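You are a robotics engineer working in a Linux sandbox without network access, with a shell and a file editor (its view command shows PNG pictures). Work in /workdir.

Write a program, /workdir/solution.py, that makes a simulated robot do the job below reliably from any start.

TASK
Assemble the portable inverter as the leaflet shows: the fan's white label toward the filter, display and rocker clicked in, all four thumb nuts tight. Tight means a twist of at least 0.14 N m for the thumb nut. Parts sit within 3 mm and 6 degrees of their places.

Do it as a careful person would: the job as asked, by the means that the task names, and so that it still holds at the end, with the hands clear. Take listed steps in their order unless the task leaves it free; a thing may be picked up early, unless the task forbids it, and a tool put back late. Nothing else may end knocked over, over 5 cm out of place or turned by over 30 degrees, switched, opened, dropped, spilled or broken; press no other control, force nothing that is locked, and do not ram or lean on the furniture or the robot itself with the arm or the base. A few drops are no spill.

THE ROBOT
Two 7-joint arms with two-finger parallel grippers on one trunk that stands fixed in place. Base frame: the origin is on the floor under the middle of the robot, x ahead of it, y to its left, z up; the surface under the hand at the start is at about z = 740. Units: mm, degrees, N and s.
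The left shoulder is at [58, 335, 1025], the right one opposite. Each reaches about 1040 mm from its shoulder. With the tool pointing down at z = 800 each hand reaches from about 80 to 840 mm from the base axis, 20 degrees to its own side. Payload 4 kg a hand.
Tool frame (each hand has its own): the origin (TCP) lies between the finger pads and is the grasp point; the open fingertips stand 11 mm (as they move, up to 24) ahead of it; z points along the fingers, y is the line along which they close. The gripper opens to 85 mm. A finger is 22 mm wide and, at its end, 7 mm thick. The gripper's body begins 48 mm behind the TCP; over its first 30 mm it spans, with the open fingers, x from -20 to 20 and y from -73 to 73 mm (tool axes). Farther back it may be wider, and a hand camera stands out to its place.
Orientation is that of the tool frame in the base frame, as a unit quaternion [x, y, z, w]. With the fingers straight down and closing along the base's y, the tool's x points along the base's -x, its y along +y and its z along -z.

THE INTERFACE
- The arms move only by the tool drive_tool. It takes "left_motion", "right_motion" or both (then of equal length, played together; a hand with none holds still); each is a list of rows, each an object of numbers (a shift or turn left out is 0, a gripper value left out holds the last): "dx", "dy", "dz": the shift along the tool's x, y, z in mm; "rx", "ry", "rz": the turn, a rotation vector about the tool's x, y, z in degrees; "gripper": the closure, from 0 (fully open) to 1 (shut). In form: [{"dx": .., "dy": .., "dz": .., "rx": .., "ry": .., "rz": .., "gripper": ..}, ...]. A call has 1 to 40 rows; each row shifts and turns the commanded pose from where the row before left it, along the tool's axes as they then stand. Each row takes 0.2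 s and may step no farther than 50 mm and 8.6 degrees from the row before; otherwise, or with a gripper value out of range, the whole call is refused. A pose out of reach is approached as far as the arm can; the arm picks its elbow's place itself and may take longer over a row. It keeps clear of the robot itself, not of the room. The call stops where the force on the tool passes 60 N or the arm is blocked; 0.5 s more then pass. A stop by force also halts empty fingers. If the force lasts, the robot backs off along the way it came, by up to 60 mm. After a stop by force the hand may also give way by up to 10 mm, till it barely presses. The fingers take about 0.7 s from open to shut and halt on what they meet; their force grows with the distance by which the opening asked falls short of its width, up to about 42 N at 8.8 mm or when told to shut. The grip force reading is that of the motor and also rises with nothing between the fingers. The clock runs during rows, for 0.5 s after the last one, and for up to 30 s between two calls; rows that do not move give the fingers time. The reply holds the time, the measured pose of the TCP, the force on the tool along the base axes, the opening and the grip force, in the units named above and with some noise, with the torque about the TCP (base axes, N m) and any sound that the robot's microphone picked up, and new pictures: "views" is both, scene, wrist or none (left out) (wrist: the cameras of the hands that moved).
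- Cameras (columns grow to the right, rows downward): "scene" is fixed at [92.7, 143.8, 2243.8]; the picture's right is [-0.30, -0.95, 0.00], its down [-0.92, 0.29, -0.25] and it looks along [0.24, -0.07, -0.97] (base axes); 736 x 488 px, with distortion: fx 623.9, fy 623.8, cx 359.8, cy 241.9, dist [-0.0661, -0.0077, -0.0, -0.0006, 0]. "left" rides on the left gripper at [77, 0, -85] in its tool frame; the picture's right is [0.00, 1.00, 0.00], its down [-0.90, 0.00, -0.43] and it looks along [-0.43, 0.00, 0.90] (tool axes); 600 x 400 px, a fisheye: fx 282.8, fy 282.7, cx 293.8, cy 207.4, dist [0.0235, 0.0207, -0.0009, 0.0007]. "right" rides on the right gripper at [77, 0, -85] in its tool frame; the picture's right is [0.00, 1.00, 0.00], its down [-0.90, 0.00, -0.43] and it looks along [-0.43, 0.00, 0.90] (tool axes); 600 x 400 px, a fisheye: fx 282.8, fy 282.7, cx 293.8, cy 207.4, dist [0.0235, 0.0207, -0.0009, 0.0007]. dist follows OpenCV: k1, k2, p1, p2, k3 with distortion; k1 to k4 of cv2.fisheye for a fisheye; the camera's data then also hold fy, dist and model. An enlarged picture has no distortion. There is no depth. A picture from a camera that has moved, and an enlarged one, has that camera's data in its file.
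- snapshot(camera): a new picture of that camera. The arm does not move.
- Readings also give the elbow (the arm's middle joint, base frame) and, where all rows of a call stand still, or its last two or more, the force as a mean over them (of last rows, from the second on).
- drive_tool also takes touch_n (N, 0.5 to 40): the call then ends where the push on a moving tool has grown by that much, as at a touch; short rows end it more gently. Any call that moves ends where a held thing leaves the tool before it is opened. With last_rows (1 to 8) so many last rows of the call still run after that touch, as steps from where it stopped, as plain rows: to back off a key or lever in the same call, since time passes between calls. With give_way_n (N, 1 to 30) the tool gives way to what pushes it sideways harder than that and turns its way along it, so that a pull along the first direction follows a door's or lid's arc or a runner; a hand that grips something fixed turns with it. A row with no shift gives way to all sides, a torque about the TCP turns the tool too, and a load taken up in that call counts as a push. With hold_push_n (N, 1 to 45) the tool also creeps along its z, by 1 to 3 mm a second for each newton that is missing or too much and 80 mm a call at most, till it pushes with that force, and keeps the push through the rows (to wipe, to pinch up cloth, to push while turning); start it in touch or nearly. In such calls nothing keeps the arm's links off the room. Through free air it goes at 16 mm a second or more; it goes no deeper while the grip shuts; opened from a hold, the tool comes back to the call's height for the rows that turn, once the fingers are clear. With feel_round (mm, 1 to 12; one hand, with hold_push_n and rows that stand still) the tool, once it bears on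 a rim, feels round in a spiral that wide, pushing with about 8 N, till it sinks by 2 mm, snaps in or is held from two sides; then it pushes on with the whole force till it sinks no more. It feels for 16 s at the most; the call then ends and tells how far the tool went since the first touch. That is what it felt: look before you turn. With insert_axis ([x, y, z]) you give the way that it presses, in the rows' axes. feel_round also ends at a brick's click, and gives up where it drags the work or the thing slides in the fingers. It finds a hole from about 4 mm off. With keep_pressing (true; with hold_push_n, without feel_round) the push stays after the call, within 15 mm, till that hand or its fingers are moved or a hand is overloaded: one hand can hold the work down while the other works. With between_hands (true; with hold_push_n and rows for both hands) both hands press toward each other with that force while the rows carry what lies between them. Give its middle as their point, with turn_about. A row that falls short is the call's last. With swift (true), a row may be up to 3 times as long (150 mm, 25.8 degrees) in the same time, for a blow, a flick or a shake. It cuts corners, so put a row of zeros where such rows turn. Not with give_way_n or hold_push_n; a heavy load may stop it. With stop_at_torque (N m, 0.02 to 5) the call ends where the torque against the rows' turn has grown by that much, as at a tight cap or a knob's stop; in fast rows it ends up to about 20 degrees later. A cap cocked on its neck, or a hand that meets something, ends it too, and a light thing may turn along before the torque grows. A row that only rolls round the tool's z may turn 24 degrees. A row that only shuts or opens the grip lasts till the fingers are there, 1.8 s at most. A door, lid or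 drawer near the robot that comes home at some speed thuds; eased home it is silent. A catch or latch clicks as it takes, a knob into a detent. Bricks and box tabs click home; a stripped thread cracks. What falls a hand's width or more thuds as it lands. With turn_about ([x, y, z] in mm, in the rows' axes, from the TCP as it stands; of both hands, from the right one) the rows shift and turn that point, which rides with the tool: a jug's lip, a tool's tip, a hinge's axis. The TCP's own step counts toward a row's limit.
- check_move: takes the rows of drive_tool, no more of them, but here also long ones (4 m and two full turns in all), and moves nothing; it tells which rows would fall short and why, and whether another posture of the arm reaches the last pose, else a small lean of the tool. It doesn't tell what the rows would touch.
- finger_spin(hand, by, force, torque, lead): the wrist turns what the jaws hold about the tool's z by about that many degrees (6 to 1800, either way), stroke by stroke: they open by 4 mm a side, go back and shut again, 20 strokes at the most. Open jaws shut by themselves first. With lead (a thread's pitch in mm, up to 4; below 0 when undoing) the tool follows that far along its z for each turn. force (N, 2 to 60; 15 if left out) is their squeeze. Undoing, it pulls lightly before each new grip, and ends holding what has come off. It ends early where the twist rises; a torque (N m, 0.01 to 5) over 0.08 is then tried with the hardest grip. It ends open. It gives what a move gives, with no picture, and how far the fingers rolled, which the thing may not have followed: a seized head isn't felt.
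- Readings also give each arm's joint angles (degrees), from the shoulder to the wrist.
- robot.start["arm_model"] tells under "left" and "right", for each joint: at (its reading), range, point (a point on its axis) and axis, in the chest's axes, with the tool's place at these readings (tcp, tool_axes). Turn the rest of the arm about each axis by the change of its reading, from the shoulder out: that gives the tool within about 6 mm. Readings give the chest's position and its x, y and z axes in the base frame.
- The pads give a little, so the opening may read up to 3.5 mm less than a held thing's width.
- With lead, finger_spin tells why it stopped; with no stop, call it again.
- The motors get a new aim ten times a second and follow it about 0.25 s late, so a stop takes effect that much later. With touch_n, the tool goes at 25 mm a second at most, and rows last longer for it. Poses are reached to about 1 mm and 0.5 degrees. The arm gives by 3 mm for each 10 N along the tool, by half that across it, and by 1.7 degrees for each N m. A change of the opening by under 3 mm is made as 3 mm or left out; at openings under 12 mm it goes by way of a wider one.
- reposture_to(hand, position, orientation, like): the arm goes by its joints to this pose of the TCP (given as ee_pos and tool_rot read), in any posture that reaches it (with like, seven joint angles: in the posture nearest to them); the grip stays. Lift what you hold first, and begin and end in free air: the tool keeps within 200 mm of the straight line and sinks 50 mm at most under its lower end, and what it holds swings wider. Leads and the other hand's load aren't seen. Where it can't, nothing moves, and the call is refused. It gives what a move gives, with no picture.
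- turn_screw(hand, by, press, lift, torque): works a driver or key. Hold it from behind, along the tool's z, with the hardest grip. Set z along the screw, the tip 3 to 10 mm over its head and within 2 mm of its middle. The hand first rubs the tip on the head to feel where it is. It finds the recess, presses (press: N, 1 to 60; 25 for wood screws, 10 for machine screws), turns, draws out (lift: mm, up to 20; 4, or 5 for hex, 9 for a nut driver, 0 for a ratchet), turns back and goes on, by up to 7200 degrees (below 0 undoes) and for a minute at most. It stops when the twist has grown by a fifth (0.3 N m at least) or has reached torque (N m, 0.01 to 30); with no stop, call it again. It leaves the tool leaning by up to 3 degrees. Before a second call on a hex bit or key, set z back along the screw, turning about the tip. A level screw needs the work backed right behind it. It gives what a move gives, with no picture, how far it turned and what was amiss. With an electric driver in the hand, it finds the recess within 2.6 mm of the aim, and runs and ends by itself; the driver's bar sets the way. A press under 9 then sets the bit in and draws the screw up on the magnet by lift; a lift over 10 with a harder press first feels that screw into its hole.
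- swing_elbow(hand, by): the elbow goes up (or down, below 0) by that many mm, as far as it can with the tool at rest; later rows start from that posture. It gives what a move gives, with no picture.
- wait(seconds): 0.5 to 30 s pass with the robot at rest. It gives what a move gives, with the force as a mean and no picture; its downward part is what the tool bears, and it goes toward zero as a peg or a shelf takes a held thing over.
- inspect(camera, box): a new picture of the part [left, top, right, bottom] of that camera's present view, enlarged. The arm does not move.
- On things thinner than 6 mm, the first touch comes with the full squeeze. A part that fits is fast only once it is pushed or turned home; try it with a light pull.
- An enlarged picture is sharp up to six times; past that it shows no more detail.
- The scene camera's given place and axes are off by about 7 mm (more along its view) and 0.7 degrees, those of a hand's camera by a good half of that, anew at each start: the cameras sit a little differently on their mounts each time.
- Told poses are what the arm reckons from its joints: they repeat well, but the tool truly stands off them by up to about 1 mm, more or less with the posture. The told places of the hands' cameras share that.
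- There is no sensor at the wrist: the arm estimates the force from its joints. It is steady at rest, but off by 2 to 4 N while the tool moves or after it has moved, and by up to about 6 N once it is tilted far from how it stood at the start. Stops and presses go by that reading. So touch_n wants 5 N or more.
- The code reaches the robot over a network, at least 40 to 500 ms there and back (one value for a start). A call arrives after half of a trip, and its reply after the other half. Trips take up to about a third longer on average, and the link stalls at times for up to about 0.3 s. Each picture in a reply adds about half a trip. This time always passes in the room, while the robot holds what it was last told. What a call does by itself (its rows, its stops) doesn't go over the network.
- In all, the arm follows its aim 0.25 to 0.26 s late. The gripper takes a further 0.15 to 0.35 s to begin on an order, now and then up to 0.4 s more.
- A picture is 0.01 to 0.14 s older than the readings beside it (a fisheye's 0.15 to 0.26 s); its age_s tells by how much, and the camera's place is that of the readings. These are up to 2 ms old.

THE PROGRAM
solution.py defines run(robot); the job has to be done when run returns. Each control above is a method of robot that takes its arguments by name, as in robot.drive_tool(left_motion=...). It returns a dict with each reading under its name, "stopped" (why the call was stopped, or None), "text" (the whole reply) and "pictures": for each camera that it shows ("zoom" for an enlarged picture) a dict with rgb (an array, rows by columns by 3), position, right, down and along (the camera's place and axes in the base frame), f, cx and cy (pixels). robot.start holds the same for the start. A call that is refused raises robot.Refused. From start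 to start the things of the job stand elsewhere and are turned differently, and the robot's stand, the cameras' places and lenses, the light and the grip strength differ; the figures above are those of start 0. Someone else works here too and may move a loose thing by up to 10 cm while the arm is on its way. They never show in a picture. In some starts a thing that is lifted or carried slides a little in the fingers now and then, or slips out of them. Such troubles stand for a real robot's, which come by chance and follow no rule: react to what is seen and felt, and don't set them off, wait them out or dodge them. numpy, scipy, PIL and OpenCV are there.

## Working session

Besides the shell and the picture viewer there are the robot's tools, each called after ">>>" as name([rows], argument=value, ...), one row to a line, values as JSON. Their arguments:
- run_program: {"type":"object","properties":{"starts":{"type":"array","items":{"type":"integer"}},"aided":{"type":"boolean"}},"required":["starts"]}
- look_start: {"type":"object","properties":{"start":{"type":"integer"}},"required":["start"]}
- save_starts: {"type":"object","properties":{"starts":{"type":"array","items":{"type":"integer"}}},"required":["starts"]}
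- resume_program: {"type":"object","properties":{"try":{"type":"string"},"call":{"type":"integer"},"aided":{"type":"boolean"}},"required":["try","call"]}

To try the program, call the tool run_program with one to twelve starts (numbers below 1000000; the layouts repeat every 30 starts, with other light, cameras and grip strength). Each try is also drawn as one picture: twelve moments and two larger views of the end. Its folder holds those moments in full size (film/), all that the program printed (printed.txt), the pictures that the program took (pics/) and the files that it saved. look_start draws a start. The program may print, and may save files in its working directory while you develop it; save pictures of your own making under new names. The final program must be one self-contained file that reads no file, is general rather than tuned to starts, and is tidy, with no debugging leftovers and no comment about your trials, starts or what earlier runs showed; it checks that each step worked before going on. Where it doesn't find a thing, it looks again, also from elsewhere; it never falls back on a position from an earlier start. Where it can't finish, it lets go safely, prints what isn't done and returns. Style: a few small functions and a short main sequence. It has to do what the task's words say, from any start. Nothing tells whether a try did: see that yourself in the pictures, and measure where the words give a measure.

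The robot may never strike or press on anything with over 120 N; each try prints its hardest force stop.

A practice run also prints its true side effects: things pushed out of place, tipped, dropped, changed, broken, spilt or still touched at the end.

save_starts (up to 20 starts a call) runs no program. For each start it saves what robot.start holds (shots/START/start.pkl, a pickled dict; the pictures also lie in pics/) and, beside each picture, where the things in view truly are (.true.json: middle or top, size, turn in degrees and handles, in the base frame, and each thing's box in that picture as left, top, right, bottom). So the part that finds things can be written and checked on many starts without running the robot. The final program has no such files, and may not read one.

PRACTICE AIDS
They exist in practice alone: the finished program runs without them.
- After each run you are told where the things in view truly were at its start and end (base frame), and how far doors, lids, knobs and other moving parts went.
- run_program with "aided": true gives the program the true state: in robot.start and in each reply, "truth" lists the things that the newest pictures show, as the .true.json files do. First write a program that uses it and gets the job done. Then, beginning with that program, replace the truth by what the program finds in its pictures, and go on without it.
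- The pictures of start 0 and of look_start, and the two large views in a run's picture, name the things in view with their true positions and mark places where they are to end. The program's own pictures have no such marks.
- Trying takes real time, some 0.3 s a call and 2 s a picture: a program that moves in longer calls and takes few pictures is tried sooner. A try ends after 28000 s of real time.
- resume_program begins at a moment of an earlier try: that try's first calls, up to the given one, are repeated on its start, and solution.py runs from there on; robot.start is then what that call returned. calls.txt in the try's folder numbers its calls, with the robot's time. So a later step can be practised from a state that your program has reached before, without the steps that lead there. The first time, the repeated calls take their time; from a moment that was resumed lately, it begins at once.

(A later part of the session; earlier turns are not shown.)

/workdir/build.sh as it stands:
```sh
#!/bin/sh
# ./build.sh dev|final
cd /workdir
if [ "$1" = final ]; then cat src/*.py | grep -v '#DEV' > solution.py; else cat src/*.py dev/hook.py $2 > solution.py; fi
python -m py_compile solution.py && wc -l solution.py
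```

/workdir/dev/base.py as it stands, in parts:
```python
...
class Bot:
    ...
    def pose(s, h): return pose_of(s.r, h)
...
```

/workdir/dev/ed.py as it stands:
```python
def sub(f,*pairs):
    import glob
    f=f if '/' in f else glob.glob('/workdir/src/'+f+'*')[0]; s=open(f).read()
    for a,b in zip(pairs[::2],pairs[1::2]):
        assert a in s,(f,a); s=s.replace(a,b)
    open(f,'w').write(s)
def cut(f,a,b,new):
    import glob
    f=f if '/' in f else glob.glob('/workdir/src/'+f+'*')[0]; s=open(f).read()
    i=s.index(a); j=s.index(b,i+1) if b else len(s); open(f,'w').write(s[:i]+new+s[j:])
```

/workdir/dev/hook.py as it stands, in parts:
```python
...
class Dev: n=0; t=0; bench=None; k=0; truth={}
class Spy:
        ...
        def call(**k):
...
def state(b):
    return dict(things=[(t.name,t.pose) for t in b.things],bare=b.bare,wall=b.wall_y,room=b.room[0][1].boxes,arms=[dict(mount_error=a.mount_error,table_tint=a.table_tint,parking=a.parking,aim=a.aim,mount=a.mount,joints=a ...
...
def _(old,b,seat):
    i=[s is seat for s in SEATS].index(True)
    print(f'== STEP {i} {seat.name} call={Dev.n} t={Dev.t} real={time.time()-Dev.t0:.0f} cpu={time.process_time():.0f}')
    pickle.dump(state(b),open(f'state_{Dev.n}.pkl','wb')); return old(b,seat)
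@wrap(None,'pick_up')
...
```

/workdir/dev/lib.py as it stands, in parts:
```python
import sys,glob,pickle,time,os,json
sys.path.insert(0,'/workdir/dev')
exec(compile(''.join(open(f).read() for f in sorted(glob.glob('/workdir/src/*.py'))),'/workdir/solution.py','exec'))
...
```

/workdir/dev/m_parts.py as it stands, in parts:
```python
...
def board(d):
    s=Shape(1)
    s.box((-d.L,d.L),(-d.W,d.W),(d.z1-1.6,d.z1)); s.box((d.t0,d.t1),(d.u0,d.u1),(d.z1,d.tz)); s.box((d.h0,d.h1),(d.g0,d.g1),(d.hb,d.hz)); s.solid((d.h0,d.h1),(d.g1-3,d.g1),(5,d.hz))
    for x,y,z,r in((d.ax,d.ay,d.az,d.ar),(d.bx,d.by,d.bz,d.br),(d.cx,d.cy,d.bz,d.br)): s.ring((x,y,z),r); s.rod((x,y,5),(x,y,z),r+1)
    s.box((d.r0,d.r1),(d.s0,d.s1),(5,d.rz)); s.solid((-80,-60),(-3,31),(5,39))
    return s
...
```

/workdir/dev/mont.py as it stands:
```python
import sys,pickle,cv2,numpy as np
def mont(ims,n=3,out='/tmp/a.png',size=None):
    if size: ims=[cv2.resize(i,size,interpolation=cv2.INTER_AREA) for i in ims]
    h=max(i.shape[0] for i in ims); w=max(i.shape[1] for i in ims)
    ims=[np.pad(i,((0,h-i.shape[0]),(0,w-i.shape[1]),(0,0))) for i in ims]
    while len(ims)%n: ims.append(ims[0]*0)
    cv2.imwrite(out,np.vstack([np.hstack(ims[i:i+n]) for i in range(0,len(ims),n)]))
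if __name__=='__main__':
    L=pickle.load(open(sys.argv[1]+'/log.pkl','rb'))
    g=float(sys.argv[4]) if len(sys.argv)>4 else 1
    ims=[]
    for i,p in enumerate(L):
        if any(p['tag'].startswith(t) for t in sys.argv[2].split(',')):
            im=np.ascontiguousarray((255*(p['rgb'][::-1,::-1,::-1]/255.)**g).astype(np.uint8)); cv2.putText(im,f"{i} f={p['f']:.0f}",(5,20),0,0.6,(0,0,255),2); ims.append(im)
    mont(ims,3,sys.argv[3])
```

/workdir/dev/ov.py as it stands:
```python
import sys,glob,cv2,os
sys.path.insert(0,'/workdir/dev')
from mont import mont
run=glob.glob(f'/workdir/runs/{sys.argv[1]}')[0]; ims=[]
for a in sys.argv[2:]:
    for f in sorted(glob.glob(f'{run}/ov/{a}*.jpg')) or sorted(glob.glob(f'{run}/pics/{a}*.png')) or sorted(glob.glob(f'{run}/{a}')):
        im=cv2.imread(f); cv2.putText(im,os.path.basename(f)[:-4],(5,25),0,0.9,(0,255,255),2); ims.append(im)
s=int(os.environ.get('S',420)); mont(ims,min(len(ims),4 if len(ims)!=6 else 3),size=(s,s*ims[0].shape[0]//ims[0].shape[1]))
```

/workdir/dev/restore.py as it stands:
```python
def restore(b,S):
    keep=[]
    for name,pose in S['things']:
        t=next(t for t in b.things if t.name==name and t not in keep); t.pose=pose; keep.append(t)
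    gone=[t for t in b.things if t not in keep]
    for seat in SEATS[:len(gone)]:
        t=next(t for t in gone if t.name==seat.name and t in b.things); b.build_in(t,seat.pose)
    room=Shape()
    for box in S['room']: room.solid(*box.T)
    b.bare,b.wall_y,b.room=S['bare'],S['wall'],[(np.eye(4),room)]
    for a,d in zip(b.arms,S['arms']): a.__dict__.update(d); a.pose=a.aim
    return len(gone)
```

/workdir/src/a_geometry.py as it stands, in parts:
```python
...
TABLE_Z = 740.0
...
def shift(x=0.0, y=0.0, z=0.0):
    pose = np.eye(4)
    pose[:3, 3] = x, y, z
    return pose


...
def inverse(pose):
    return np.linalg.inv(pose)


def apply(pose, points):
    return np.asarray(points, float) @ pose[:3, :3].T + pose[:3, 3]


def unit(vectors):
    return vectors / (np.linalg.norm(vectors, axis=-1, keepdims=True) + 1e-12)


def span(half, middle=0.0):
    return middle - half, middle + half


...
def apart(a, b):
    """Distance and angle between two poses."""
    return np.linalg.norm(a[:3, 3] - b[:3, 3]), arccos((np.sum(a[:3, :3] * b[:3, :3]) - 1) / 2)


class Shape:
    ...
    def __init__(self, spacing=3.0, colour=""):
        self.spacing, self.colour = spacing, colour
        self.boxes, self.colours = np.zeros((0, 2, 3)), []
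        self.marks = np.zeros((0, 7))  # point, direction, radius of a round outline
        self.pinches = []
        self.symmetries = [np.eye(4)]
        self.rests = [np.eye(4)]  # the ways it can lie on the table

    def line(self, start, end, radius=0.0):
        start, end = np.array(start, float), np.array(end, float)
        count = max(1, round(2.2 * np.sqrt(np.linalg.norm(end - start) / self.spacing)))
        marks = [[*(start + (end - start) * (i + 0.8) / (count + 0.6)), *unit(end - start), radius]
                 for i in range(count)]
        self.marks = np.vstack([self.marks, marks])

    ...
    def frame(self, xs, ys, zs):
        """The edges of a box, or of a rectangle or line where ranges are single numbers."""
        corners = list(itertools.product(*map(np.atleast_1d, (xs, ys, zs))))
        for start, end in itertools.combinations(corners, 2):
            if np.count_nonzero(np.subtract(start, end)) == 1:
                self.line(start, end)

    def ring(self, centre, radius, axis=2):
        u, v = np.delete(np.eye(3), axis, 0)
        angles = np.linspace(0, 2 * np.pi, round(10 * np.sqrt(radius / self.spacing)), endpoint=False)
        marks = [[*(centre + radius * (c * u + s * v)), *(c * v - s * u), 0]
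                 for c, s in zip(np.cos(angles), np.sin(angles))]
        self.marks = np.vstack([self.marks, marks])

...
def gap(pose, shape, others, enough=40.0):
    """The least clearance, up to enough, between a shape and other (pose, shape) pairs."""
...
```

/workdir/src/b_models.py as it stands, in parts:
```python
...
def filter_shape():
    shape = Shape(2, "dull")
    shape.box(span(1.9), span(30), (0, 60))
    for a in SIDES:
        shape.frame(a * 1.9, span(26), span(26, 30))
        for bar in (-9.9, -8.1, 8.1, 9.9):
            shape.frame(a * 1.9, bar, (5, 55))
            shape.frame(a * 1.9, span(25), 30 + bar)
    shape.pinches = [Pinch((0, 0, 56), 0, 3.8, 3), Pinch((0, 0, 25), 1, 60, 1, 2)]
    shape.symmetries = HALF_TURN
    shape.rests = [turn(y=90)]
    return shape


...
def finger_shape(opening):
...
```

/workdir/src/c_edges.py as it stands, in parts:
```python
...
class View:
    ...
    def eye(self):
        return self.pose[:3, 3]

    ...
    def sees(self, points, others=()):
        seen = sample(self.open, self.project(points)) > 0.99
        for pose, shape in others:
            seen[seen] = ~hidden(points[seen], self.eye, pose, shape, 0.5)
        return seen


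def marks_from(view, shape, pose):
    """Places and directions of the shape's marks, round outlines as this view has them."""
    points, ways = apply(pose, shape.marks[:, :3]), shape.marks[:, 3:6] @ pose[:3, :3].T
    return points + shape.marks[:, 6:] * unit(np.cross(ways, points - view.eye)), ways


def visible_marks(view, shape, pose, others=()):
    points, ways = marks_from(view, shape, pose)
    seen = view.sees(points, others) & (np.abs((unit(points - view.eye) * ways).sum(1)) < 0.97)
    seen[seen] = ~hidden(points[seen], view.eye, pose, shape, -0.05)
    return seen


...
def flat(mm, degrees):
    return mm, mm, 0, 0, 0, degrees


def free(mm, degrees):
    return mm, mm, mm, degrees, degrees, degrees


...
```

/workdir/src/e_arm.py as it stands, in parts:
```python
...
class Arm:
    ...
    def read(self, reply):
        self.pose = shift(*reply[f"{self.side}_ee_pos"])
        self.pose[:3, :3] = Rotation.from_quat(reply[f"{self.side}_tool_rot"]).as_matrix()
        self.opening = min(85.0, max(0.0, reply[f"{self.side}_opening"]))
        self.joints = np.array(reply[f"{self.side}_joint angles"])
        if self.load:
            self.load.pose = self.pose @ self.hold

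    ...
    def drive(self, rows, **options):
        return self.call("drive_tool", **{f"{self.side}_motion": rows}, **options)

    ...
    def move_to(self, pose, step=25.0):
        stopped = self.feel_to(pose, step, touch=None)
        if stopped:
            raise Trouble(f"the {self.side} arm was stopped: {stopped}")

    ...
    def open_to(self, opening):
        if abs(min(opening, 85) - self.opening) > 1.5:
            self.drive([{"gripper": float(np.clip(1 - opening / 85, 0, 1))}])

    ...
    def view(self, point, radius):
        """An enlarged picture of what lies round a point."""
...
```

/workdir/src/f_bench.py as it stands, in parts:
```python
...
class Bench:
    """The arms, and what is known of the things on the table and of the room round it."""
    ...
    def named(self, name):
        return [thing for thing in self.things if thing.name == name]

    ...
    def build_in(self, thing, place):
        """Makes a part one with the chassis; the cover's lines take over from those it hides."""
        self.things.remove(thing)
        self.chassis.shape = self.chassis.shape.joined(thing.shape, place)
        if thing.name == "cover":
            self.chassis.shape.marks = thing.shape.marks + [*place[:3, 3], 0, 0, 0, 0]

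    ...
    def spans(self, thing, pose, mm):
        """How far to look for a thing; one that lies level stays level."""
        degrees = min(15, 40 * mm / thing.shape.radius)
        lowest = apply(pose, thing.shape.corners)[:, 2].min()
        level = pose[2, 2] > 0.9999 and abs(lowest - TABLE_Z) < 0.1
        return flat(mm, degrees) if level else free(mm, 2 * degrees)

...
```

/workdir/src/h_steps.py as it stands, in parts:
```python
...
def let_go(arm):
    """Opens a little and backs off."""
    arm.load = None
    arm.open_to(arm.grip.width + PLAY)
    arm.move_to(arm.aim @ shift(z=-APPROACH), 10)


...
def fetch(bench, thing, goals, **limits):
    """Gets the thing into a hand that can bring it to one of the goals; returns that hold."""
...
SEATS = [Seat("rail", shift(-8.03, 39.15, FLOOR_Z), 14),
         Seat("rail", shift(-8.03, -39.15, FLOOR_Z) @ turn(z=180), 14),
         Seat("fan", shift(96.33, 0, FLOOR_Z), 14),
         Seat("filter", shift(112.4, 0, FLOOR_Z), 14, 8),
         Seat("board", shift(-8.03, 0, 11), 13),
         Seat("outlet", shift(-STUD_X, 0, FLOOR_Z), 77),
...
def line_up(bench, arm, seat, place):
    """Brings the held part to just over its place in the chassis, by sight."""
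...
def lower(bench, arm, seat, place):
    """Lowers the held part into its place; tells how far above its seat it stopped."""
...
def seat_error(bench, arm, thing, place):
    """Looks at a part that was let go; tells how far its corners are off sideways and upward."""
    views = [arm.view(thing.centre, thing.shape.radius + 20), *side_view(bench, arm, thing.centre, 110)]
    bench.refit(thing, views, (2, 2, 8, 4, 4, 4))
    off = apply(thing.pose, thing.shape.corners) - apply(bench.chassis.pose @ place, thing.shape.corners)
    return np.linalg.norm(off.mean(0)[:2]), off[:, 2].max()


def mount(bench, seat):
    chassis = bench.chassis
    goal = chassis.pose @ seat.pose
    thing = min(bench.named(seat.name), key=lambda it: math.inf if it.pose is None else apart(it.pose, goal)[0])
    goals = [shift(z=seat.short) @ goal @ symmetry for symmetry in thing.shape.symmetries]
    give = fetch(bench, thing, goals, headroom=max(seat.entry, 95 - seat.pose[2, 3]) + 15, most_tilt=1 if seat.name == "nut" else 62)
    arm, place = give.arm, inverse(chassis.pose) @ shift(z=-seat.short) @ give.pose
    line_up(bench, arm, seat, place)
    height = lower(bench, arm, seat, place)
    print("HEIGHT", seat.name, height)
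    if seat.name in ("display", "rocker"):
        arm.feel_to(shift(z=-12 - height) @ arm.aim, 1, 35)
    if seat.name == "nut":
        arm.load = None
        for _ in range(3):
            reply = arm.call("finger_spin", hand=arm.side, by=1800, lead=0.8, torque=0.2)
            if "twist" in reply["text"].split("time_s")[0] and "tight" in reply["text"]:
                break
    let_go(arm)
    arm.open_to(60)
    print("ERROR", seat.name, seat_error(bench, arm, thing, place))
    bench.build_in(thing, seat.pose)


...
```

View /tmp/a.png

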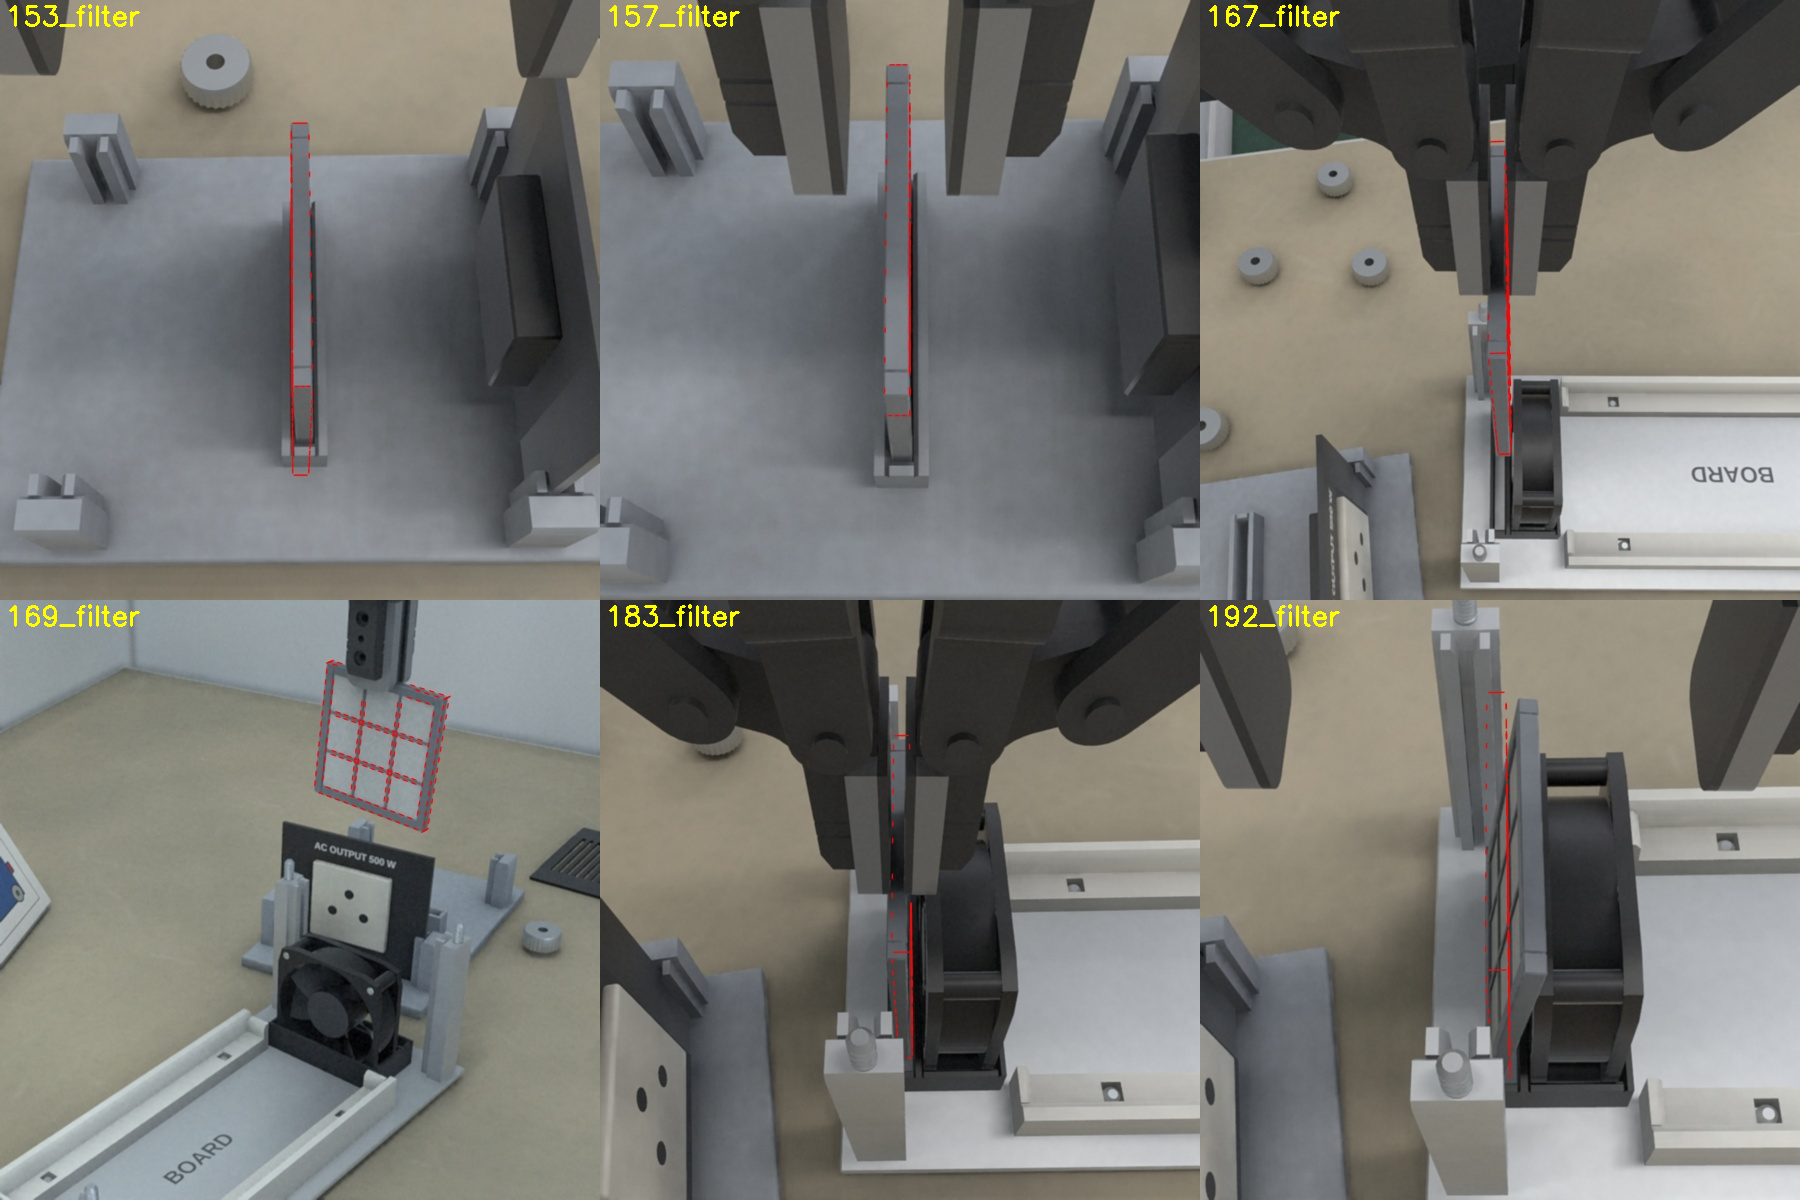

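```bash
cd /workdir && awk '/STEP 3 /,0' runs/009_start114/log.txt | grep -v '^   ' | grep -v File | grep -v side_view | grep -v '^  #.* drive_ .*op=[0-9.]*/[0-9.]*   $' | cut -c1-200; tail -5 runs/009_start114/calls.txt | cut -c1-400;  tail -4 runs/009_start100/calls.txt | cut -c1-500; ls runs/009_start100
```

```text
== STEP 3 filter call=161 t=237.0 real=333 cpu=34
TAKE filter right w=3.8 tilt=5 cost=0.2
  #163 t=241.2 repost r   p=[583.6, -211.5, 902.3] F=[2.4, 2.0, 0.2] op=60.0/0.0 [10 39 -1 78 -4 65 -8]  
  FIT refit filter v[165] s=0.87 c=1.00 n=[133] d=[-0.05  1.   -6.02  0.98 -0.14 -0.71]
  FIT refit filter v[169] s=0.70 c=1.00 n=[166] d=[-0.49 -3.75  5.54 -3.41  0.58 -0.48]
  #175 t=255.6 repost r   p=[514.6, -13.9, 957.5] F=[0.0, 1.7, -0.1] op=4.1/37.9 [ 34  37   0  70   0  72 -36]  
  FIT refit chassis v[177] s=0.84 c=0.97 n=[477] d=[-0.49 -0.11  0.    0.    0.    0.  ]
  FIT refit filter v[179, 181] s=0.84 c=0.98 n=[132, 190] d=[-1.82  0.02 -0.69  0.33  0.65 -0.3 ]
  FIT refit chassis v[185] s=0.78 c=1.00 n=[135] d=[0.1  0.22 0.   0.   0.   0.  ]
  FIT refit filter v[185, 187] s=0.80 c=0.98 n=[108, 71] d=[ 1.78  0.65  0.04  0.12 -0.29 -0.89]
  FIT refit chassis v[190] s=0.79 c=1.00 n=[131] d=[ 0.12 -0.01  0.    0.    0.    0.  ]
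  FIT refit filter v[190, 192] s=0.77 c=0.98 n=[110, 83] d=[-0.35 -0.28  0.33 -0.46 -0.18  0.64]
  FIT refit chassis v[195] s=0.81 c=0.99 n=[125] d=[ 0.26 -0.18  0.    0.    0.    0.  ]
  FIT refit filter v[195, 197] s=0.77 c=0.99 n=[109, 72] d=[-1.25 -0.22 -0.55 -0.1   0.19  0.36]
HEIGHT filter 9.525538394429645
  FIT refit filter v[205, 207] s=0.79 c=0.99 n=[194, 74] d=[ 0.11  0.33  0.08  0.17 -0.06 -0.87]
ERROR filter (np.float64(0.06417452134507336), np.float64(9.705472583213009))
== STEP 4 board call=207 t=285.3 real=423 cpu=38
TAKE board left w=51.1 tilt=0 cost=0.0
  #209 t=291.3 repost r   p=[377.1, -193.6, 1074.8] F=[1.2, -0.4, -0.7] op=60.4/0.1 [   2   -6    0  113  -27   62 -106]  
  #211 t=294.9 repost l   p=[433.1, 401.4, 890.3] F=[-1.8, 0.6, 0.8] op=85.2/0.1 [-11  21   0 112   0  47 -90]  
  FIT refit board v[213] s=0.85 c=0.83 n=[300] d=[ 0.2  -0.22  0.    0.    0.    0.07]
  FIT refit board v[217] s=0.86 c=0.79 n=[303] d=[ 0.01 -0.31  0.    0.    0.    0.05]
  #223 t=315.8 repost l   p=[501.2, 93.0, 940.2] F=[-2.3, 1.1, -3.4] op=50.8/38.4 [27 31 -2 84  1 65 62]  
  FIT refit chassis v[225] s=0.88 c=0.99 n=[229] d=[ 0.02 -0.27  0.    0.    0.    0.1 ]
  FIT refit board v[227, 229] s=0.83 c=0.71 n=[238, 243] d=[ 0.51 -0.15  0.07  0.03 -0.5   0.03]
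  FIT refit chassis v[233] s=0.86 c=0.95 n=[68] d=[ 0.23  0.59  0.    0.    0.   -0.  ]
  FIT refit board v[233, 235] s=0.81 c=0.70 n=[238, 207] d=[-0.16  0.33 -0.41 -0.02  0.08  0.03]
  FIT refit chassis v[238] s=0.85 c=0.95 n=[67] d=[ 0.    0.01  0.    0.    0.   -0.  ]
  FIT refit board v[238, 240] s=0.82 c=0.70 n=[238, 207] d=[ 0.01  0.08  0.14 -0.02  0.02  0.  ]
  FIT refit chassis v[243] s=0.87 c=0.95 n=[67] d=[-0.03  0.02  0.    0.    0.   -0.  ]
  FIT refit board v[243, 245] s=0.82 c=0.69 n=[239, 207] d=[ 0.06  0.01 -0.09 -0.04 -0.14 -0.02]
HEIGHT board 2.369313515254021
  FIT refit board v[252, 254] s=0.82 c=0.73 n=[301, 220] d=[-0.14 -0.43  0.37 -0.03  0.24  0.1 ]
ERROR board (np.float64(0.8956763089537458), np.float64(3.173947217863997))
== STEP 5 outlet call=254 t=345.3 real=516 cpu=43
TAKE outlet right w=2.5 tilt=16 cost=1.1
  #256 t=354.8 repost l   p=[376.8, 392.2, 1075.5] F=[0.5, -2.1, 1.1] op=60.4/0.1 [-29   2   8 105 -28  80 -72]  
  #258 t=360.7 repost r   p=[570.9, -152.3, 894.3] F=[-2.0, 0.9, 0.5] op=85.2/0.0 [ 21  31  -1  98   9  37 -29]  
  FIT refit outlet v[260] s=0.86 c=0.98 n=[123] d=[ 2.06 -2.06  7.31 -7.45 -0.29  0.36]
  FIT refit outlet v[264] s=0.84 c=0.98 n=[139] d=[-0.09  3.13  3.56  4.18  0.34 -0.18]
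  #270 t=375.9 repost r   p=[512.8, 218.3, 967.4] F=[2.1, -0.4, -1.5] op=2.4/36.1 [ 56  56   2  32  11  83 -56]  
  FIT refit chassis v[272] s=0.82 c=0.87 n=[340] d=[-0.4  -0.66  0.    0.    0.   -0.08]
  FIT refit outlet v[274, 276] s=0.75 c=0.93 n=[57, 215] d=[-0.26 -2.56 -4.92  1.96  0.17 -0.23]
  FIT refit chassis v[280] s=0.83 c=0.76 n=[92] d=[ 0.84  0.11  0.    0.    0.   -0.  ]
  FIT refit outlet v[280, 282] s=0.76 c=0.93 n=[62, 215] d=[ 1.09  0.05 -0.56  0.37 -0.64  0.19]
  FIT refit chassis v[285] s=0.80 c=0.76 n=[104] d=[-0.22  0.02  0.    0.    0.   -0.  ]
  FIT refit outlet v[285, 287] s=0.75 c=0.93 n=[62, 215] d=[-0.1   0.38 -0.04 -0.01 -0.01  0.03]
HEIGHT outlet -0.56276845793559
  FIT refit outlet v[296, 298] s=0.78 c=0.93 n=[101, 132] d=[-0.06 -0.55  0.16 -0.51  0.58 -0.12]
ERROR outlet (np.float64(0.3865079642788412), np.float64(-0.1140074646039011))
== STEP 6 louvre call=298 t=405.1 real=600 cpu=47
TAKE louvre right w=14.1 tilt=46 cost=8.8
  #300 t=416.8 repost r   p=[641.0, -106.7, 901.5] F=[-0.9, 0.0, -1.1] op=60.0/0.1 [  0  41  -2  94 -65  44 115]  
  FIT refit louvre v[302] s=0.85 c=0.54 n=[237] d=[-0.2  -0.75  0.09 -0.09  0.29 -0.62]
  FIT refit louvre v[306] s=0.86 c=0.76 n=[236] d=[ 0.12 -0.09  0.37  0.02 -0.12  0.03]
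Traceback (most recent call last):
Refused: it found no way there; nothing moved

The above exception was the direct cause of the following exception:

Traceback (most recent call last):
<run_path>.Trouble: the robot refused: it found no way there; nothing moved
== END call=312 t=431.0 real=626 cpu=48
308 425.6 s drive_tool
309 426.7 s drive_tool
310 428.3 s drive_tool
311 429.9 s drive_tool
312 431.0 s drive_tool
413 754.6 s drive_tool
414 758.4 s drive_tool
415 760.2 s drive_tool
416 761.8 s drive_tool
calls.txt
film
film.png
fits.pkl
log.txt
ov
pics
printed.txt
solution.py
state_113.pkl
state_149.pkl
state_194.pkl
state_231.pkl
state_275.pkl
state_330.pkl
state_380.pkl
state_41.pkl
state_77.pkl
views.pkl
```

```bash
cd /workdir && grep -E '^  #(19[8-9]|20[0-3]) ' runs/009_start114/log.txt | cut -c1-200; S=600 python dev/ov.py 009_start114 195_f 205_f 207_f 260 264 306
```

```text
  #198 t=276.5 drive_ r 1  p=[515.8, -12.7, 842.0] F=[0.2, 1.5, 0.0] op=4.1/37.7   
  #199 t=278.5 drive_ r 7 {'touch_n': 8.0} p=[515.1, -12.1, 833.3] F=[0.9, 1.6, 3.2] op=4.1/37.9   
  #200 t=279.2 drive_ r 1 {'touch_n': 8.0} p=[515.1, -12.2, 833.3] F=[0.9, 1.6, 3.1] op=4.1/37.7   
  #201 t=280.6 drive_ r 1  p=[514.9, -12.7, 831.7] F=[-0.6, 1.1, -0.8] op=12.8/0.0   
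  #202 t=281.8 drive_ r 3  p=[515.0, -12.8, 860.7] F=[1.2, 2.2, -0.7] op=12.8/0.1   
  #203 t=283.1 drive_ r 1  p=[514.8, -12.8, 859.8] F=[0.9, 2.8, 0.6] op=60.4/0.1   
```

View /tmp/a.png

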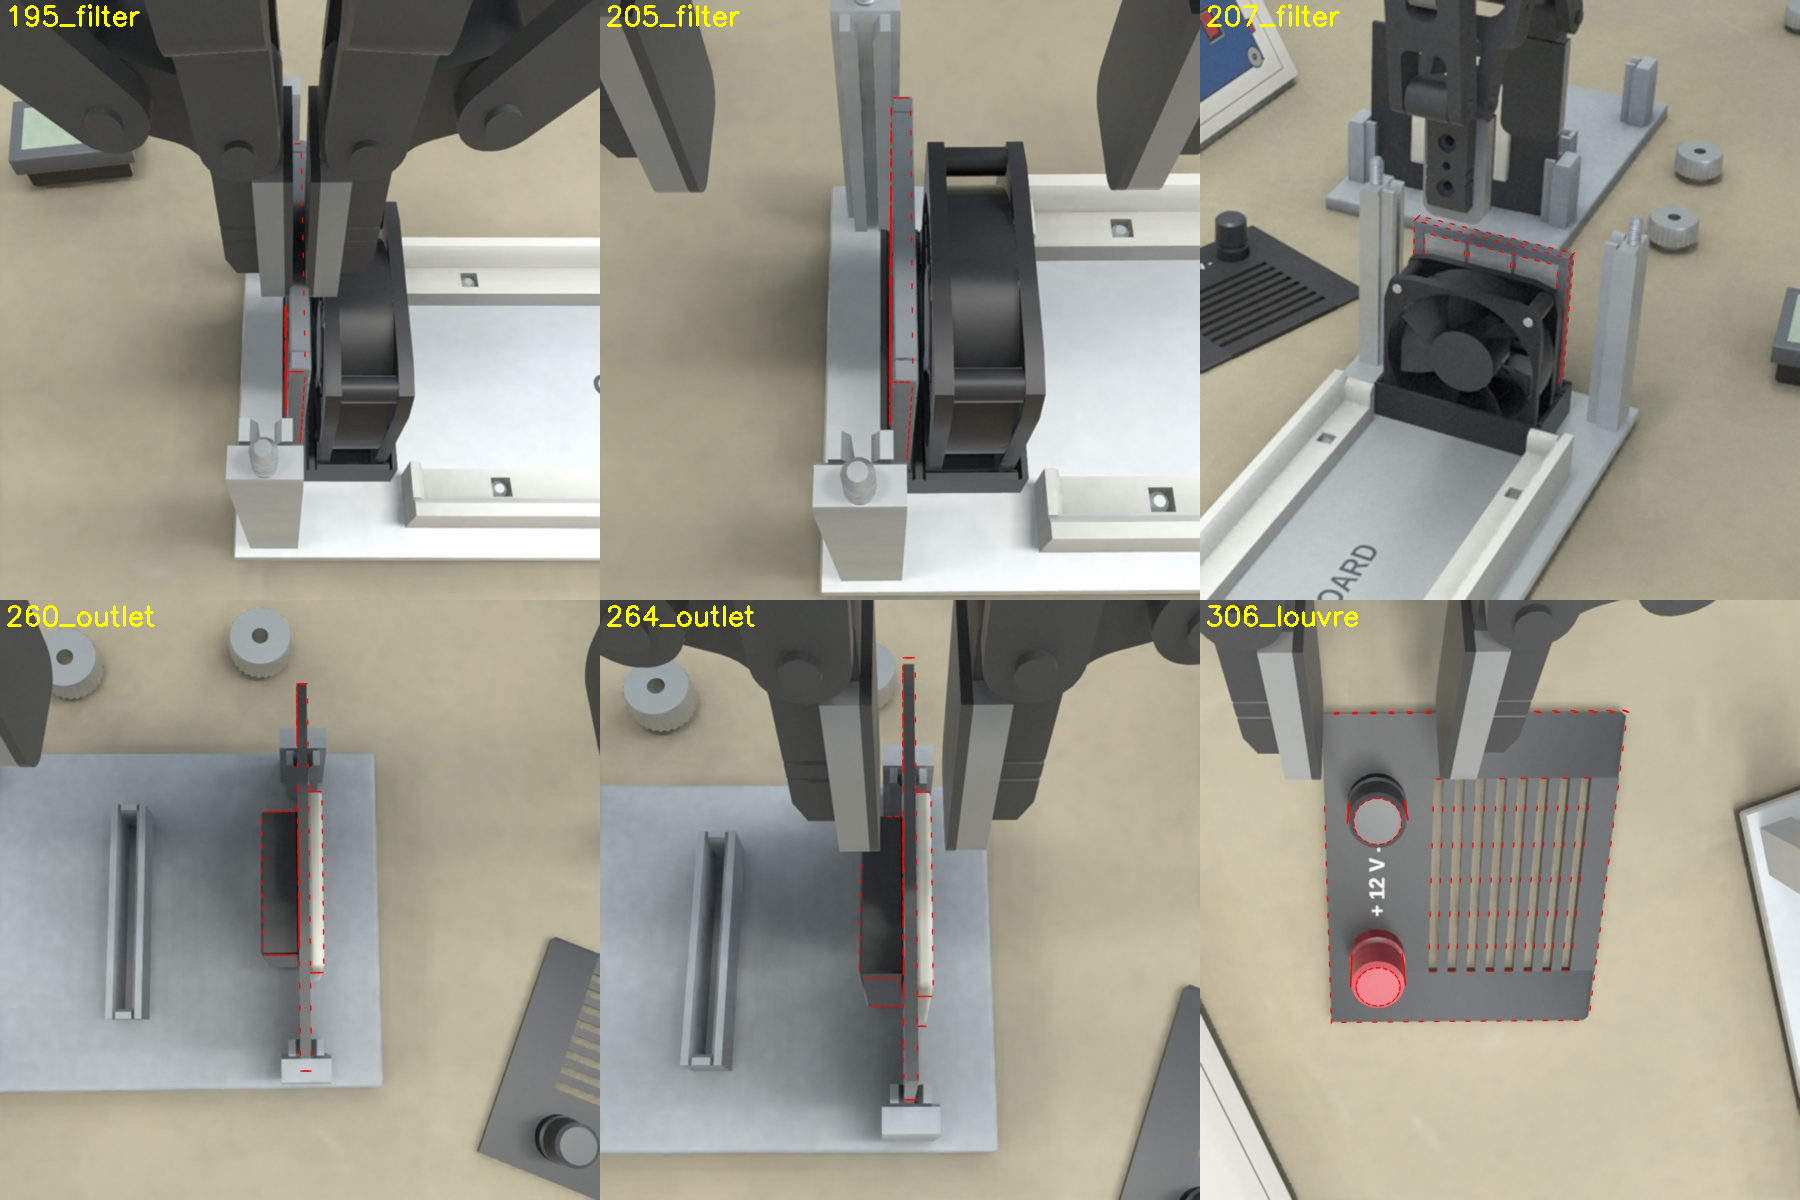

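```bash
cd /workdir
cat > /tmp/e.py <<'E'
import sys; sys.path.insert(0,'/workdir/dev')
from ed import *
sub('a',
"np.zeros((0, 7))  # point, direction, radius of a round outline","np.zeros((0, 10))  # point, direction, normal of a flat figure, radius of a rod",
"def line(self, start, end, radius=0.0):","def line(self, start, end, radius=0.0, normal=(0, 0, 0)):",
"*unit(end - start), radius]","*unit(end - start), *normal, radius]",
'''        for start, end in itertools.combinations(corners, 2):
            if np.count_nonzero(np.subtract(start, end)) == 1:
                self.line(start, end)''','''        normal = (np.ptp(corners, 0) == 0) * (len(corners) == 4)
        for start, end in itertools.combinations(corners, 2):
            if np.count_nonzero(np.subtract(start, end)) == 1:
                self.line(start, end, normal=normal)''',
"*(c * v - s * u), 0]","*(c * v - s * u), *np.eye(3)[axis], 0]")
sub('b','''        for bar in (-9.9, -8.1, 8.1, 9.9):
            shape.frame(a * 1.9, bar, (5, 55))
            shape.frame(a * 1.9, span(25), 30 + bar)''','''        for bar in (-9, 9):
            shape.frame(a * 1.9, span(0.9, bar), span(26, 30))
            shape.frame(a * 1.9, span(26), span(0.9, 30 + bar))''')
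sub('c',"shape.marks[:, 6:] * unit","shape.marks[:, 9:] * unit",
'''    seen = view.sees(points, others) & (np.abs((unit(points - view.eye) * ways).sum(1)) < 0.97)
''','''    sights, normals = unit(points - view.eye), shape.marks[:, 6:9] @ pose[:3, :3].T
    end_on = np.abs((sights * ways).sum(1)) > 0.97
    edge_on = np.abs((sights * normals).sum(1)) < 0.25 * normals.any(1)
    seen = view.sees(points, others) & ~end_on & ~edge_on
''')
sub('f',"thing.shape.marks + [*place[:3, 3], 0, 0, 0, 0]","thing.shape.marks + np.pad(place[:3, 3], (0, 7))",
'''        """How far to look for a thing; one that lies level stays level."""''','''        """How far to look for a thing; one that stands upright stays so."""''',
'''        lowest = apply(pose, thing.shape.corners)[:, 2].min()
        level = pose[2, 2] > 0.9999 and abs(lowest - TABLE_Z) < 0.1
        return flat(mm, degrees) if level else free(mm, 2 * degrees)''','''        return flat(mm, degrees) if pose[2, 2] > 0.9999 else free(mm, 2 * degrees)''')
sub('h','shift(-8.03, 0, 11), 13)','shift(-8.03, 0, 13.5), 11)')
E
python /tmp/e.py
cat > dev/resume.py <<'E'

exec(open('/workdir/dev/restore.py').read())
def resumed(robot,path):
    S=pickle.load(open(path,'rb'))
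    robot.start['pictures']={h:robot.r.snapshot(camera=h)['pictures'][h] for h in('left','right')}; Dev.n+=2
    b=Bench(robot); k=restore(b,S)
    for a in b.arms: a.read(robot.start)
    return b,k
def main(f):
    def run(robot):
        out=sys.stdout; sys.stdout=open('log.txt','w',buffering=1); os.makedirs('ov',exist_ok=True); Dev.t0=time.time(); cv2.setNumThreads(1)
        try: f(Spy(robot))
        except Exception: traceback.print_exc(file=sys.stdout); print(traceback.format_exc()[-250:],file=out)
        print(f'== END call={Dev.n} t={Dev.t} real={time.time()-Dev.t0:.0f} cpu={time.process_time():.0f}')
    globals()['run']=run
E
cat dev/resume.py > /tmp/x.py; cat >> /tmp/x.py <<'E'
def full(r): print('   TEXT',repr(r['text']), [k for k in r if k not in('text',)])
def press(bench, arm, thing, force):
    opening = max(0, round(arm.grip.width - 6.5))
    tool = thing.pose @ arm.grip.pose
    tool = next(shift(z=lift) @ tool for lift in range(60) if gap(shift(z=lift) @ tool, finger_shape(opening), [(thing.pose, thing.shape)]) > 1.5)
    arm.open_to(opening)
    arm.move_to(shift(z=3)@tool,6)
    arm.move_to(tool,2)
    for f in force:
        r=arm.drive([{}]*8, hold_push_n=f, insert_axis=(-tool[2,:3]).tolist()); full(r)
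        if 'click' in r['text']: break
    r=arm.drive([{}]*3)
    for i in range(3): r=arm.drive([{'dz':-5}]*2)
    arm.aim=arm.pose
@main
def _(robot):
    bench,k=resumed(robot,'/workdir/runs/009_start100/state_380.pkl')
    for seat in SEATS[k:k+3]:
        chassis = bench.chassis
        print('== STEP',seat.name,Dev.n); pickle.dump(state(bench),open(f'state_{Dev.n}.pkl','wb'))
        goal = chassis.pose @ seat.pose
        thing = min(bench.named(seat.name), key=lambda it: math.inf if it.pose is None else apart(it.pose, goal)[0])
        goals = [shift(z=seat.short) @ goal @ symmetry for symmetry in thing.shape.symmetries]
        give = fetch(bench, thing, goals, headroom=max(seat.entry, 95 - seat.pose[2, 3]) + 15, most_tilt=1 if seat.name == "nut" else 62)
        arm, place = give.arm, inverse(chassis.pose) @ shift(z=-seat.short) @ give.pose
        line_up(bench, arm, seat, place)
        height = lower(bench, arm, seat, place)
        print("HEIGHT", seat.name, height)
        if seat.name == "nut":
            arm.load = None
            for by in (90,360,720,1800,1800):
                reply = arm.call("finger_spin", hand=arm.side, by=by, lead=0.8, torque=0.2); full(reply)
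                try: print("ERROR", seat.name, seat_error(bench, arm, thing, place))
                except Trouble as t: print(t)
        let_go(arm)
        arm.open_to(60)
        print("ERROR", seat.name, seat_error(bench, arm, thing, place))
        if seat.name != "nut":
            press(bench,arm,thing,(10,20,30,45))
            arm.open_to(60)
            print("ERROR", seat.name, seat_error(bench, arm, thing, place))
        bench.build_in(thing, seat.pose)
E
./build.sh dev /tmp/x.py
```

```text
1652 solution.py
```

>>> resume_program(try="009_start100", call=380, aided=true)

```text
start 100: the program ran to its end; ended at 850 s after 89 calls; force stops 0; side effects: none; picture: runs/010_start100/film.png
truly, at the start (base frame, mm): inverter chassis middle [573.0, -15.0, 786.0], turned -100.0 degrees; board rail middle [423.0, 15.0, 749.0], turned -96.0 degrees; board rail middle [357.0, -4.0, 749.0], turned 98.0 degrees; tested circuit board middle [429.0, 273.0, 764.0], turned -160.0 degrees; case fan middle [477.0, -216.0, 770.0], turned -73.0 degrees; air filter middle [588.0, -251.0, 777.0], turned -91.0 degrees; louvred end plate middle [495.0, -398.0, 750.0], turned 175.0 degrees; outlet end plate middle [589.0, -200.0, 785.0], turned -91.0 degrees; inverter cover middle [590.0, 308.0, 795.0], turned -92.0 degrees; thumb nut middle [414.0, -180.0, 746.0], turned 113.0 degrees; thumb nut middle [502.0, -276.0, 746.0], turned -81.0 degrees; thumb nut middle [341.0, -197.0, 746.0], turned 91.0 degrees; thumb nut middle [401.0, -247.0, 746.0], turned -83.0 degrees; display module middle [403.0, -459.0, 749.0], turned 130.0 degrees; power rocker middle [344.0, -310.0, 751.0], turned -21.0 degrees; plate stand middle [588.0, -251.0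, 758.0], turned -91.0 degrees
truly, at the end (base frame, mm): inverter chassis middle [573.0, -15.0, 786.0], turned -100.0 degrees; tested circuit board middle [575.0, -7.0, 778.0], turned 169.0 degrees; case fan middle [556.0, -109.0, 776.0], turned -96.0 degrees; air filter middle [553.0, -124.0, 790.0], turned -100.0 degrees; louvred end plate middle [550.0, -141.0, 784.0], turned -100.0 degrees; outlet end plate middle [594.0, 99.0, 784.0], turned -100.0 degrees; inverter cover middle [574.0, -15.0, 801.0], turned -100.0 degrees; thumb nut middle [414.0, -180.0, 746.0], turned 113.0 degrees; thumb nut middle [502.0, -276.0, 746.0], turned -81.0 degrees; thumb nut middle [341.0, -197.0, 746.0], turned 91.0 degrees; thumb nut middle [401.0, -247.0, 746.0], turned -83.0 degrees; display module middle [588.0, 64.0, 823.0], turned 80.0 degrees; power rocker middle [560.0, -93.0, 829.0], turned 80.0 degrees; plate stand middle [588.0, -251.0, 758.0], turned -91.0 degrees; inverter leaflet middle [822.0, 53.0, 873.0], turned -75.0 degrees
.aim @ shift(z=-APPROACH), 10)
    ~~~~~~~~~~~^^^^^^^^^^^^^^^^^^^^^^^^^^^^^^^^^^
  File "solution.py", line 905, in move_to
    raise Trouble(f"the {self.side} arm was stopped: {stopped}")
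<run_path>.Trouble: the right arm was stopped: it fell short
```

```bash
cd /workdir; awk '/HEIGHT display/,0' runs/010_start100/log.txt | grep -v '^    ' | grep -v File | grep -v side_view | awk '/TEXT/{n++; if(n>1) next} {print}' | cut -c1-1100
```

```text
HEIGHT display 1.43144453894638
  #36 t=757.5 drive_ r 1  p=[587.9, 62.9, 846.4] F=[0.6, -0.1, -0.2] op=40.9/0.1   
  #37 t=759.2 drive_ r 3  p=[587.6, 62.6, 874.3] F=[1.3, -0.6, -0.9] op=40.9/0.1   
  #38 t=760.7 drive_ r 1  p=[587.7, 62.7, 874.8] F=[1.1, 0.1, -0.9] op=59.5/0.0   
  FIT refit display v[40, 42] s=0.85 c=0.78 n=[130, 147] d=[ 0.31  0.3  -0.08  0.08 -0.12 -0.2 ]
ERROR display (np.float64(0.4959538384898652), np.float64(1.4558845231319992))
  #43 t=767.2 drive_ r 1  p=[587.7, 62.7, 874.8] F=[1.0, 0.1, -0.9] op=24.8/0.1   
  #44 t=768.8 drive_ r 3  p=[588.4, 63.4, 862.4] F=[-0.6, -3.1, -0.1] op=24.8/0.0   
  #45 t=770.2 drive_ r 2  p=[588.4, 63.3, 859.3] F=[-0.1, -1.4, 1.9] op=24.8/0.0   
  #46 t=772.8 drive_ r 8 {'hold_push_n': 10, 'insert_axis': [-0.0036592002528056788, 0.0010273920085741512, 0.999992777333502]} p=[588.9, 63.6, 856.7] F=[-2.3, -3.5, 10.3] op=24.8/0.4   
   TEXT "time_s: 772.8\nleft_ee_pos: [398.2, 280.1, 1078.5]\nleft_tool_rot: [0.482, 0.841, -0.121, 0.213]\nleft_contact_force: [1.9, 1.6, -0.5]\nleft_mean force: [1.82, 1.62, -0.52]\nleft_moment: [-0.13, 0.07, -0.17]\nleft_opening: 85.2\nleft_grasp_force: 0.1\nleft_joint angles: [-11.3, -3.6, 4.9, 111.1, -29.5, 67.9, -93.9]\nleft_elbow: [34.0, 330.1, 1445.1]\nright_ee_pos: [588.9, 63.6, 856.7]\nright_tool_rot: [-0.639, 0.769, 0.0, 0.001]\nright_contact_force: [-2.3, -3.5, 10.3]\nright_mean force: [-1.74, -2.96, 7.77]\nright_moment: [0.15, 0.14, 0.01]\nright_opening: 24.8\nright_grasp_force: 0.4\nright_joint angles: [37.1, 57.7, 1.5, 47.6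, -1.3, 74.6, -136.5]\nright_elbow: [347.1, -119.9, 1249.0]\nright joints allow a turn about the tool's z of: [50.0, -330.0]\nchest position: [-0.4, -0.1, 1024.7]\nchest axes: [[1.0, 0.0, 0.0002], [0.0, 1.0, 0.0001], [-0.0002, -0.0001, 1.0]]" ['stopped', 'time_s', 'left_ee_pos', 'left_tool_rot', 'left_contact_force', 'left_mean force', 'left_moment', 'left_opening', 'left_grasp_force', 'left_joint angles', 'left_elbow', 'right_ee_pos', 'right_tool_rot
  #47 t=775.3 drive_ r 8 {'hold_push_n': 20, 'insert_axis': [-0.0036592002528056788, 0.0010273920085741512, 0.999992777333502]} p=[589.1, 63.6, 856.5] F=[-4.8, -6.9, 21.0] op=25.1/2.6   
  #48 t=777.9 drive_ r 8 {'hold_push_n': 30, 'insert_axis': [-0.0036592002528056788, 0.0010273920085741512, 0.999992777333502]} p=[589.2, 63.9, 856.3] F=[-7.5, -8.3, 30.2] op=23.9/9.0   
  #49 t=780.5 drive_ r 8 {'hold_push_n': 45, 'insert_axis': [-0.0036592002528056788, 0.0010273920085741512, 0.999992777333502]} p=[589.1, 63.8, 855.5] F=[-10.7, -12.9, 44.5] op=23.9/8.0   heard: snap
  #50 t=782.1 drive_ r 3  p=[589.0, 63.8, 855.6] F=[-10.0, -12.5, 44.3] op=23.6/6.9   
  #51 t=784.2 drive_ r 2  p=[591.2, 63.8, 855.5] F=[-2.1, -3.5, 1.6] op=26.4/1.0  STOP stopped in row 2 (right hand): the held thing left the tool; the commanded pose is now the measured one stopped in row 2 (right hand): the held thing left the tool; the commanded pose is now the measured one
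  #52 t=785.6 drive_ r 2  p=[592.1, 63.3, 865.0] F=[0.2, -1.4, -2.3] op=26.0/0.0   
  #53 t=786.9 drive_ r 2  p=[592.1, 63.4, 875.0] F=[0.9, -1.4, 0.6] op=26.0/0.0   
  #54 t=788.8 drive_ r 1  p=[592.1, 63.4, 874.7] F=[1.1, -1.4, 0.6] op=60.1/0.1   
  FIT refit display v[56, 58] s=0.77 c=0.77 n=[126, 117] d=[-0.42 -0.04 -1.51  0.15  0.08  0.28]
ERROR display (np.float64(0.7733908995537558), np.float64(-0.05094770240066282))
== STEP rocker 58
TAKE rocker right w=31.8 tilt=15 cost=1.0
  #59 t=795.2 drive_ r 1  p=[591.8, 63.2, 897.9] F=[-2.0, -0.8, -0.8] op=60.1/0.0   
  #60 t=802.4 repost r   p=[356.5, -315.9, 901.1] F=[-1.0, -1.7, -1.5] op=60.1/0.1 [ -3  20  -1 114  -5  60 -16]  
  FIT refit rocker v[62] s=0.66 c=0.81 n=[150] d=[ 0.47 -0.81 -0.    0.    0.   -0.15]
  #63 t=806.5 drive_ r 1  p=[356.5, -315.7, 901.3] F=[-1.0, -1.4, -0.8] op=40.9/0.0   
  #64 t=808.7 drive_ r 6  p=[356.1, -314.7, 804.0] F=[-0.4, -1.1, 2.3] op=40.9/0.1   
  FIT refit rocker v[66] s=0.62 c=0.80 n=[156] d=[-0.28  0.08 -0.    0.    0.   -0.1 ]
  #67 t=812.4 drive_ r 1  p=[356.2, -314.8, 801.7] F=[1.1, -1.1, 1.1] op=40.9/0.0   
  #68 t=814.7 drive_ r 7 {'touch_n': 8.0} p=[349.4, -312.2, 776.9] F=[1.4, -0.8, -1.2] op=40.9/0.0   
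  #69 t=816.3 drive_ r 1  p=[349.7, -312.3, 777.2] F=[1.5, -0.8, -0.9] op=31.9/38.5   
  #70 t=818.3 drive_ r 5  p=[349.9, -312.8, 812.5] F=[0.1, 0.4, 0.9] op=31.9/38.1   
  #71 t=820.3 drive_ r 5  p=[349.7, -312.7, 918.0] F=[0.5, -2.2, 0.9] op=31.9/38.5   
  #72 t=824.6 repost r   p=[559.9, -88.3, 917.8] F=[-0.1, -1.5, -2.1] op=31.9/37.9 [31 47 -1 61 12 82 45]  
  FIT refit chassis v[74] s=0.80 c=0.92 n=[227] d=[-0.92  0.55 -0.    0.    0.   -0.05]
  FIT refit rocker v[76, 78] s=0.67 c=0.73 n=[109, 81] d=[-0.05 -0.04 -0.09  0.19  3.24 -0.03]
  #79 t=833.6 drive_ r 3  p=[560.4, -86.9, 884.4] F=[-0.6, -1.7, 0.3] op=31.9/38.1   
  #80 t=835.4 drive_ r 4 {'touch_n': 8.0} p=[560.4, -86.8, 866.0] F=[-1.1, 0.2, -1.1] op=31.9/38.0   
  FIT refit chassis v[82] s=0.65 c=0.96 n=[83] d=[-0.18  0.22 -0.    0.    0.   -0.  ]
  FIT refit rocker v[82, 84] s=0.70 c=0.45 n=[97, 54] d=[ 0.26  0.06 -0.15 -0.1   0.03  0.05]
  #85 t=841.7 drive_ r 1  p=[560.5, -86.7, 866.4] F=[-0.7, -0.2, -1.4] op=31.9/38.4   
  #86 t=844.0 drive_ r 7 {'touch_n': 8.0} p=[561.0, -86.4, 858.5] F=[-0.3, -1.5, 3.3] op=31.9/38.5   
  #87 t=846.0 drive_ r 5 {'touch_n': 8.0} p=[561.0, -85.6, 855.4] F=[-3.3, -1.1, 10.0] op=31.9/38.1   
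HEIGHT rocker 5.237189519400658
  #88 t=848.0 drive_ r 1  p=[561.1, -85.5, 855.4] F=[-0.8, -1.4, 0.1] op=40.9/0.0   
  #89 t=849.7 drive_ r 3  p=[562.3, -78.2, 875.9] F=[1.5, -0.2, -0.2] op=40.9/0.1   
Traceback (most recent call last):
<run_path>.Trouble: the right arm was stopped: it fell short
== END call=89 t=849.7 real=196 cpu=7
```

```bash
cd /workdir && S=600 python dev/ov.py 010_start100 062 066 076 082_r 084_r 056
```

```text
(no output)
```

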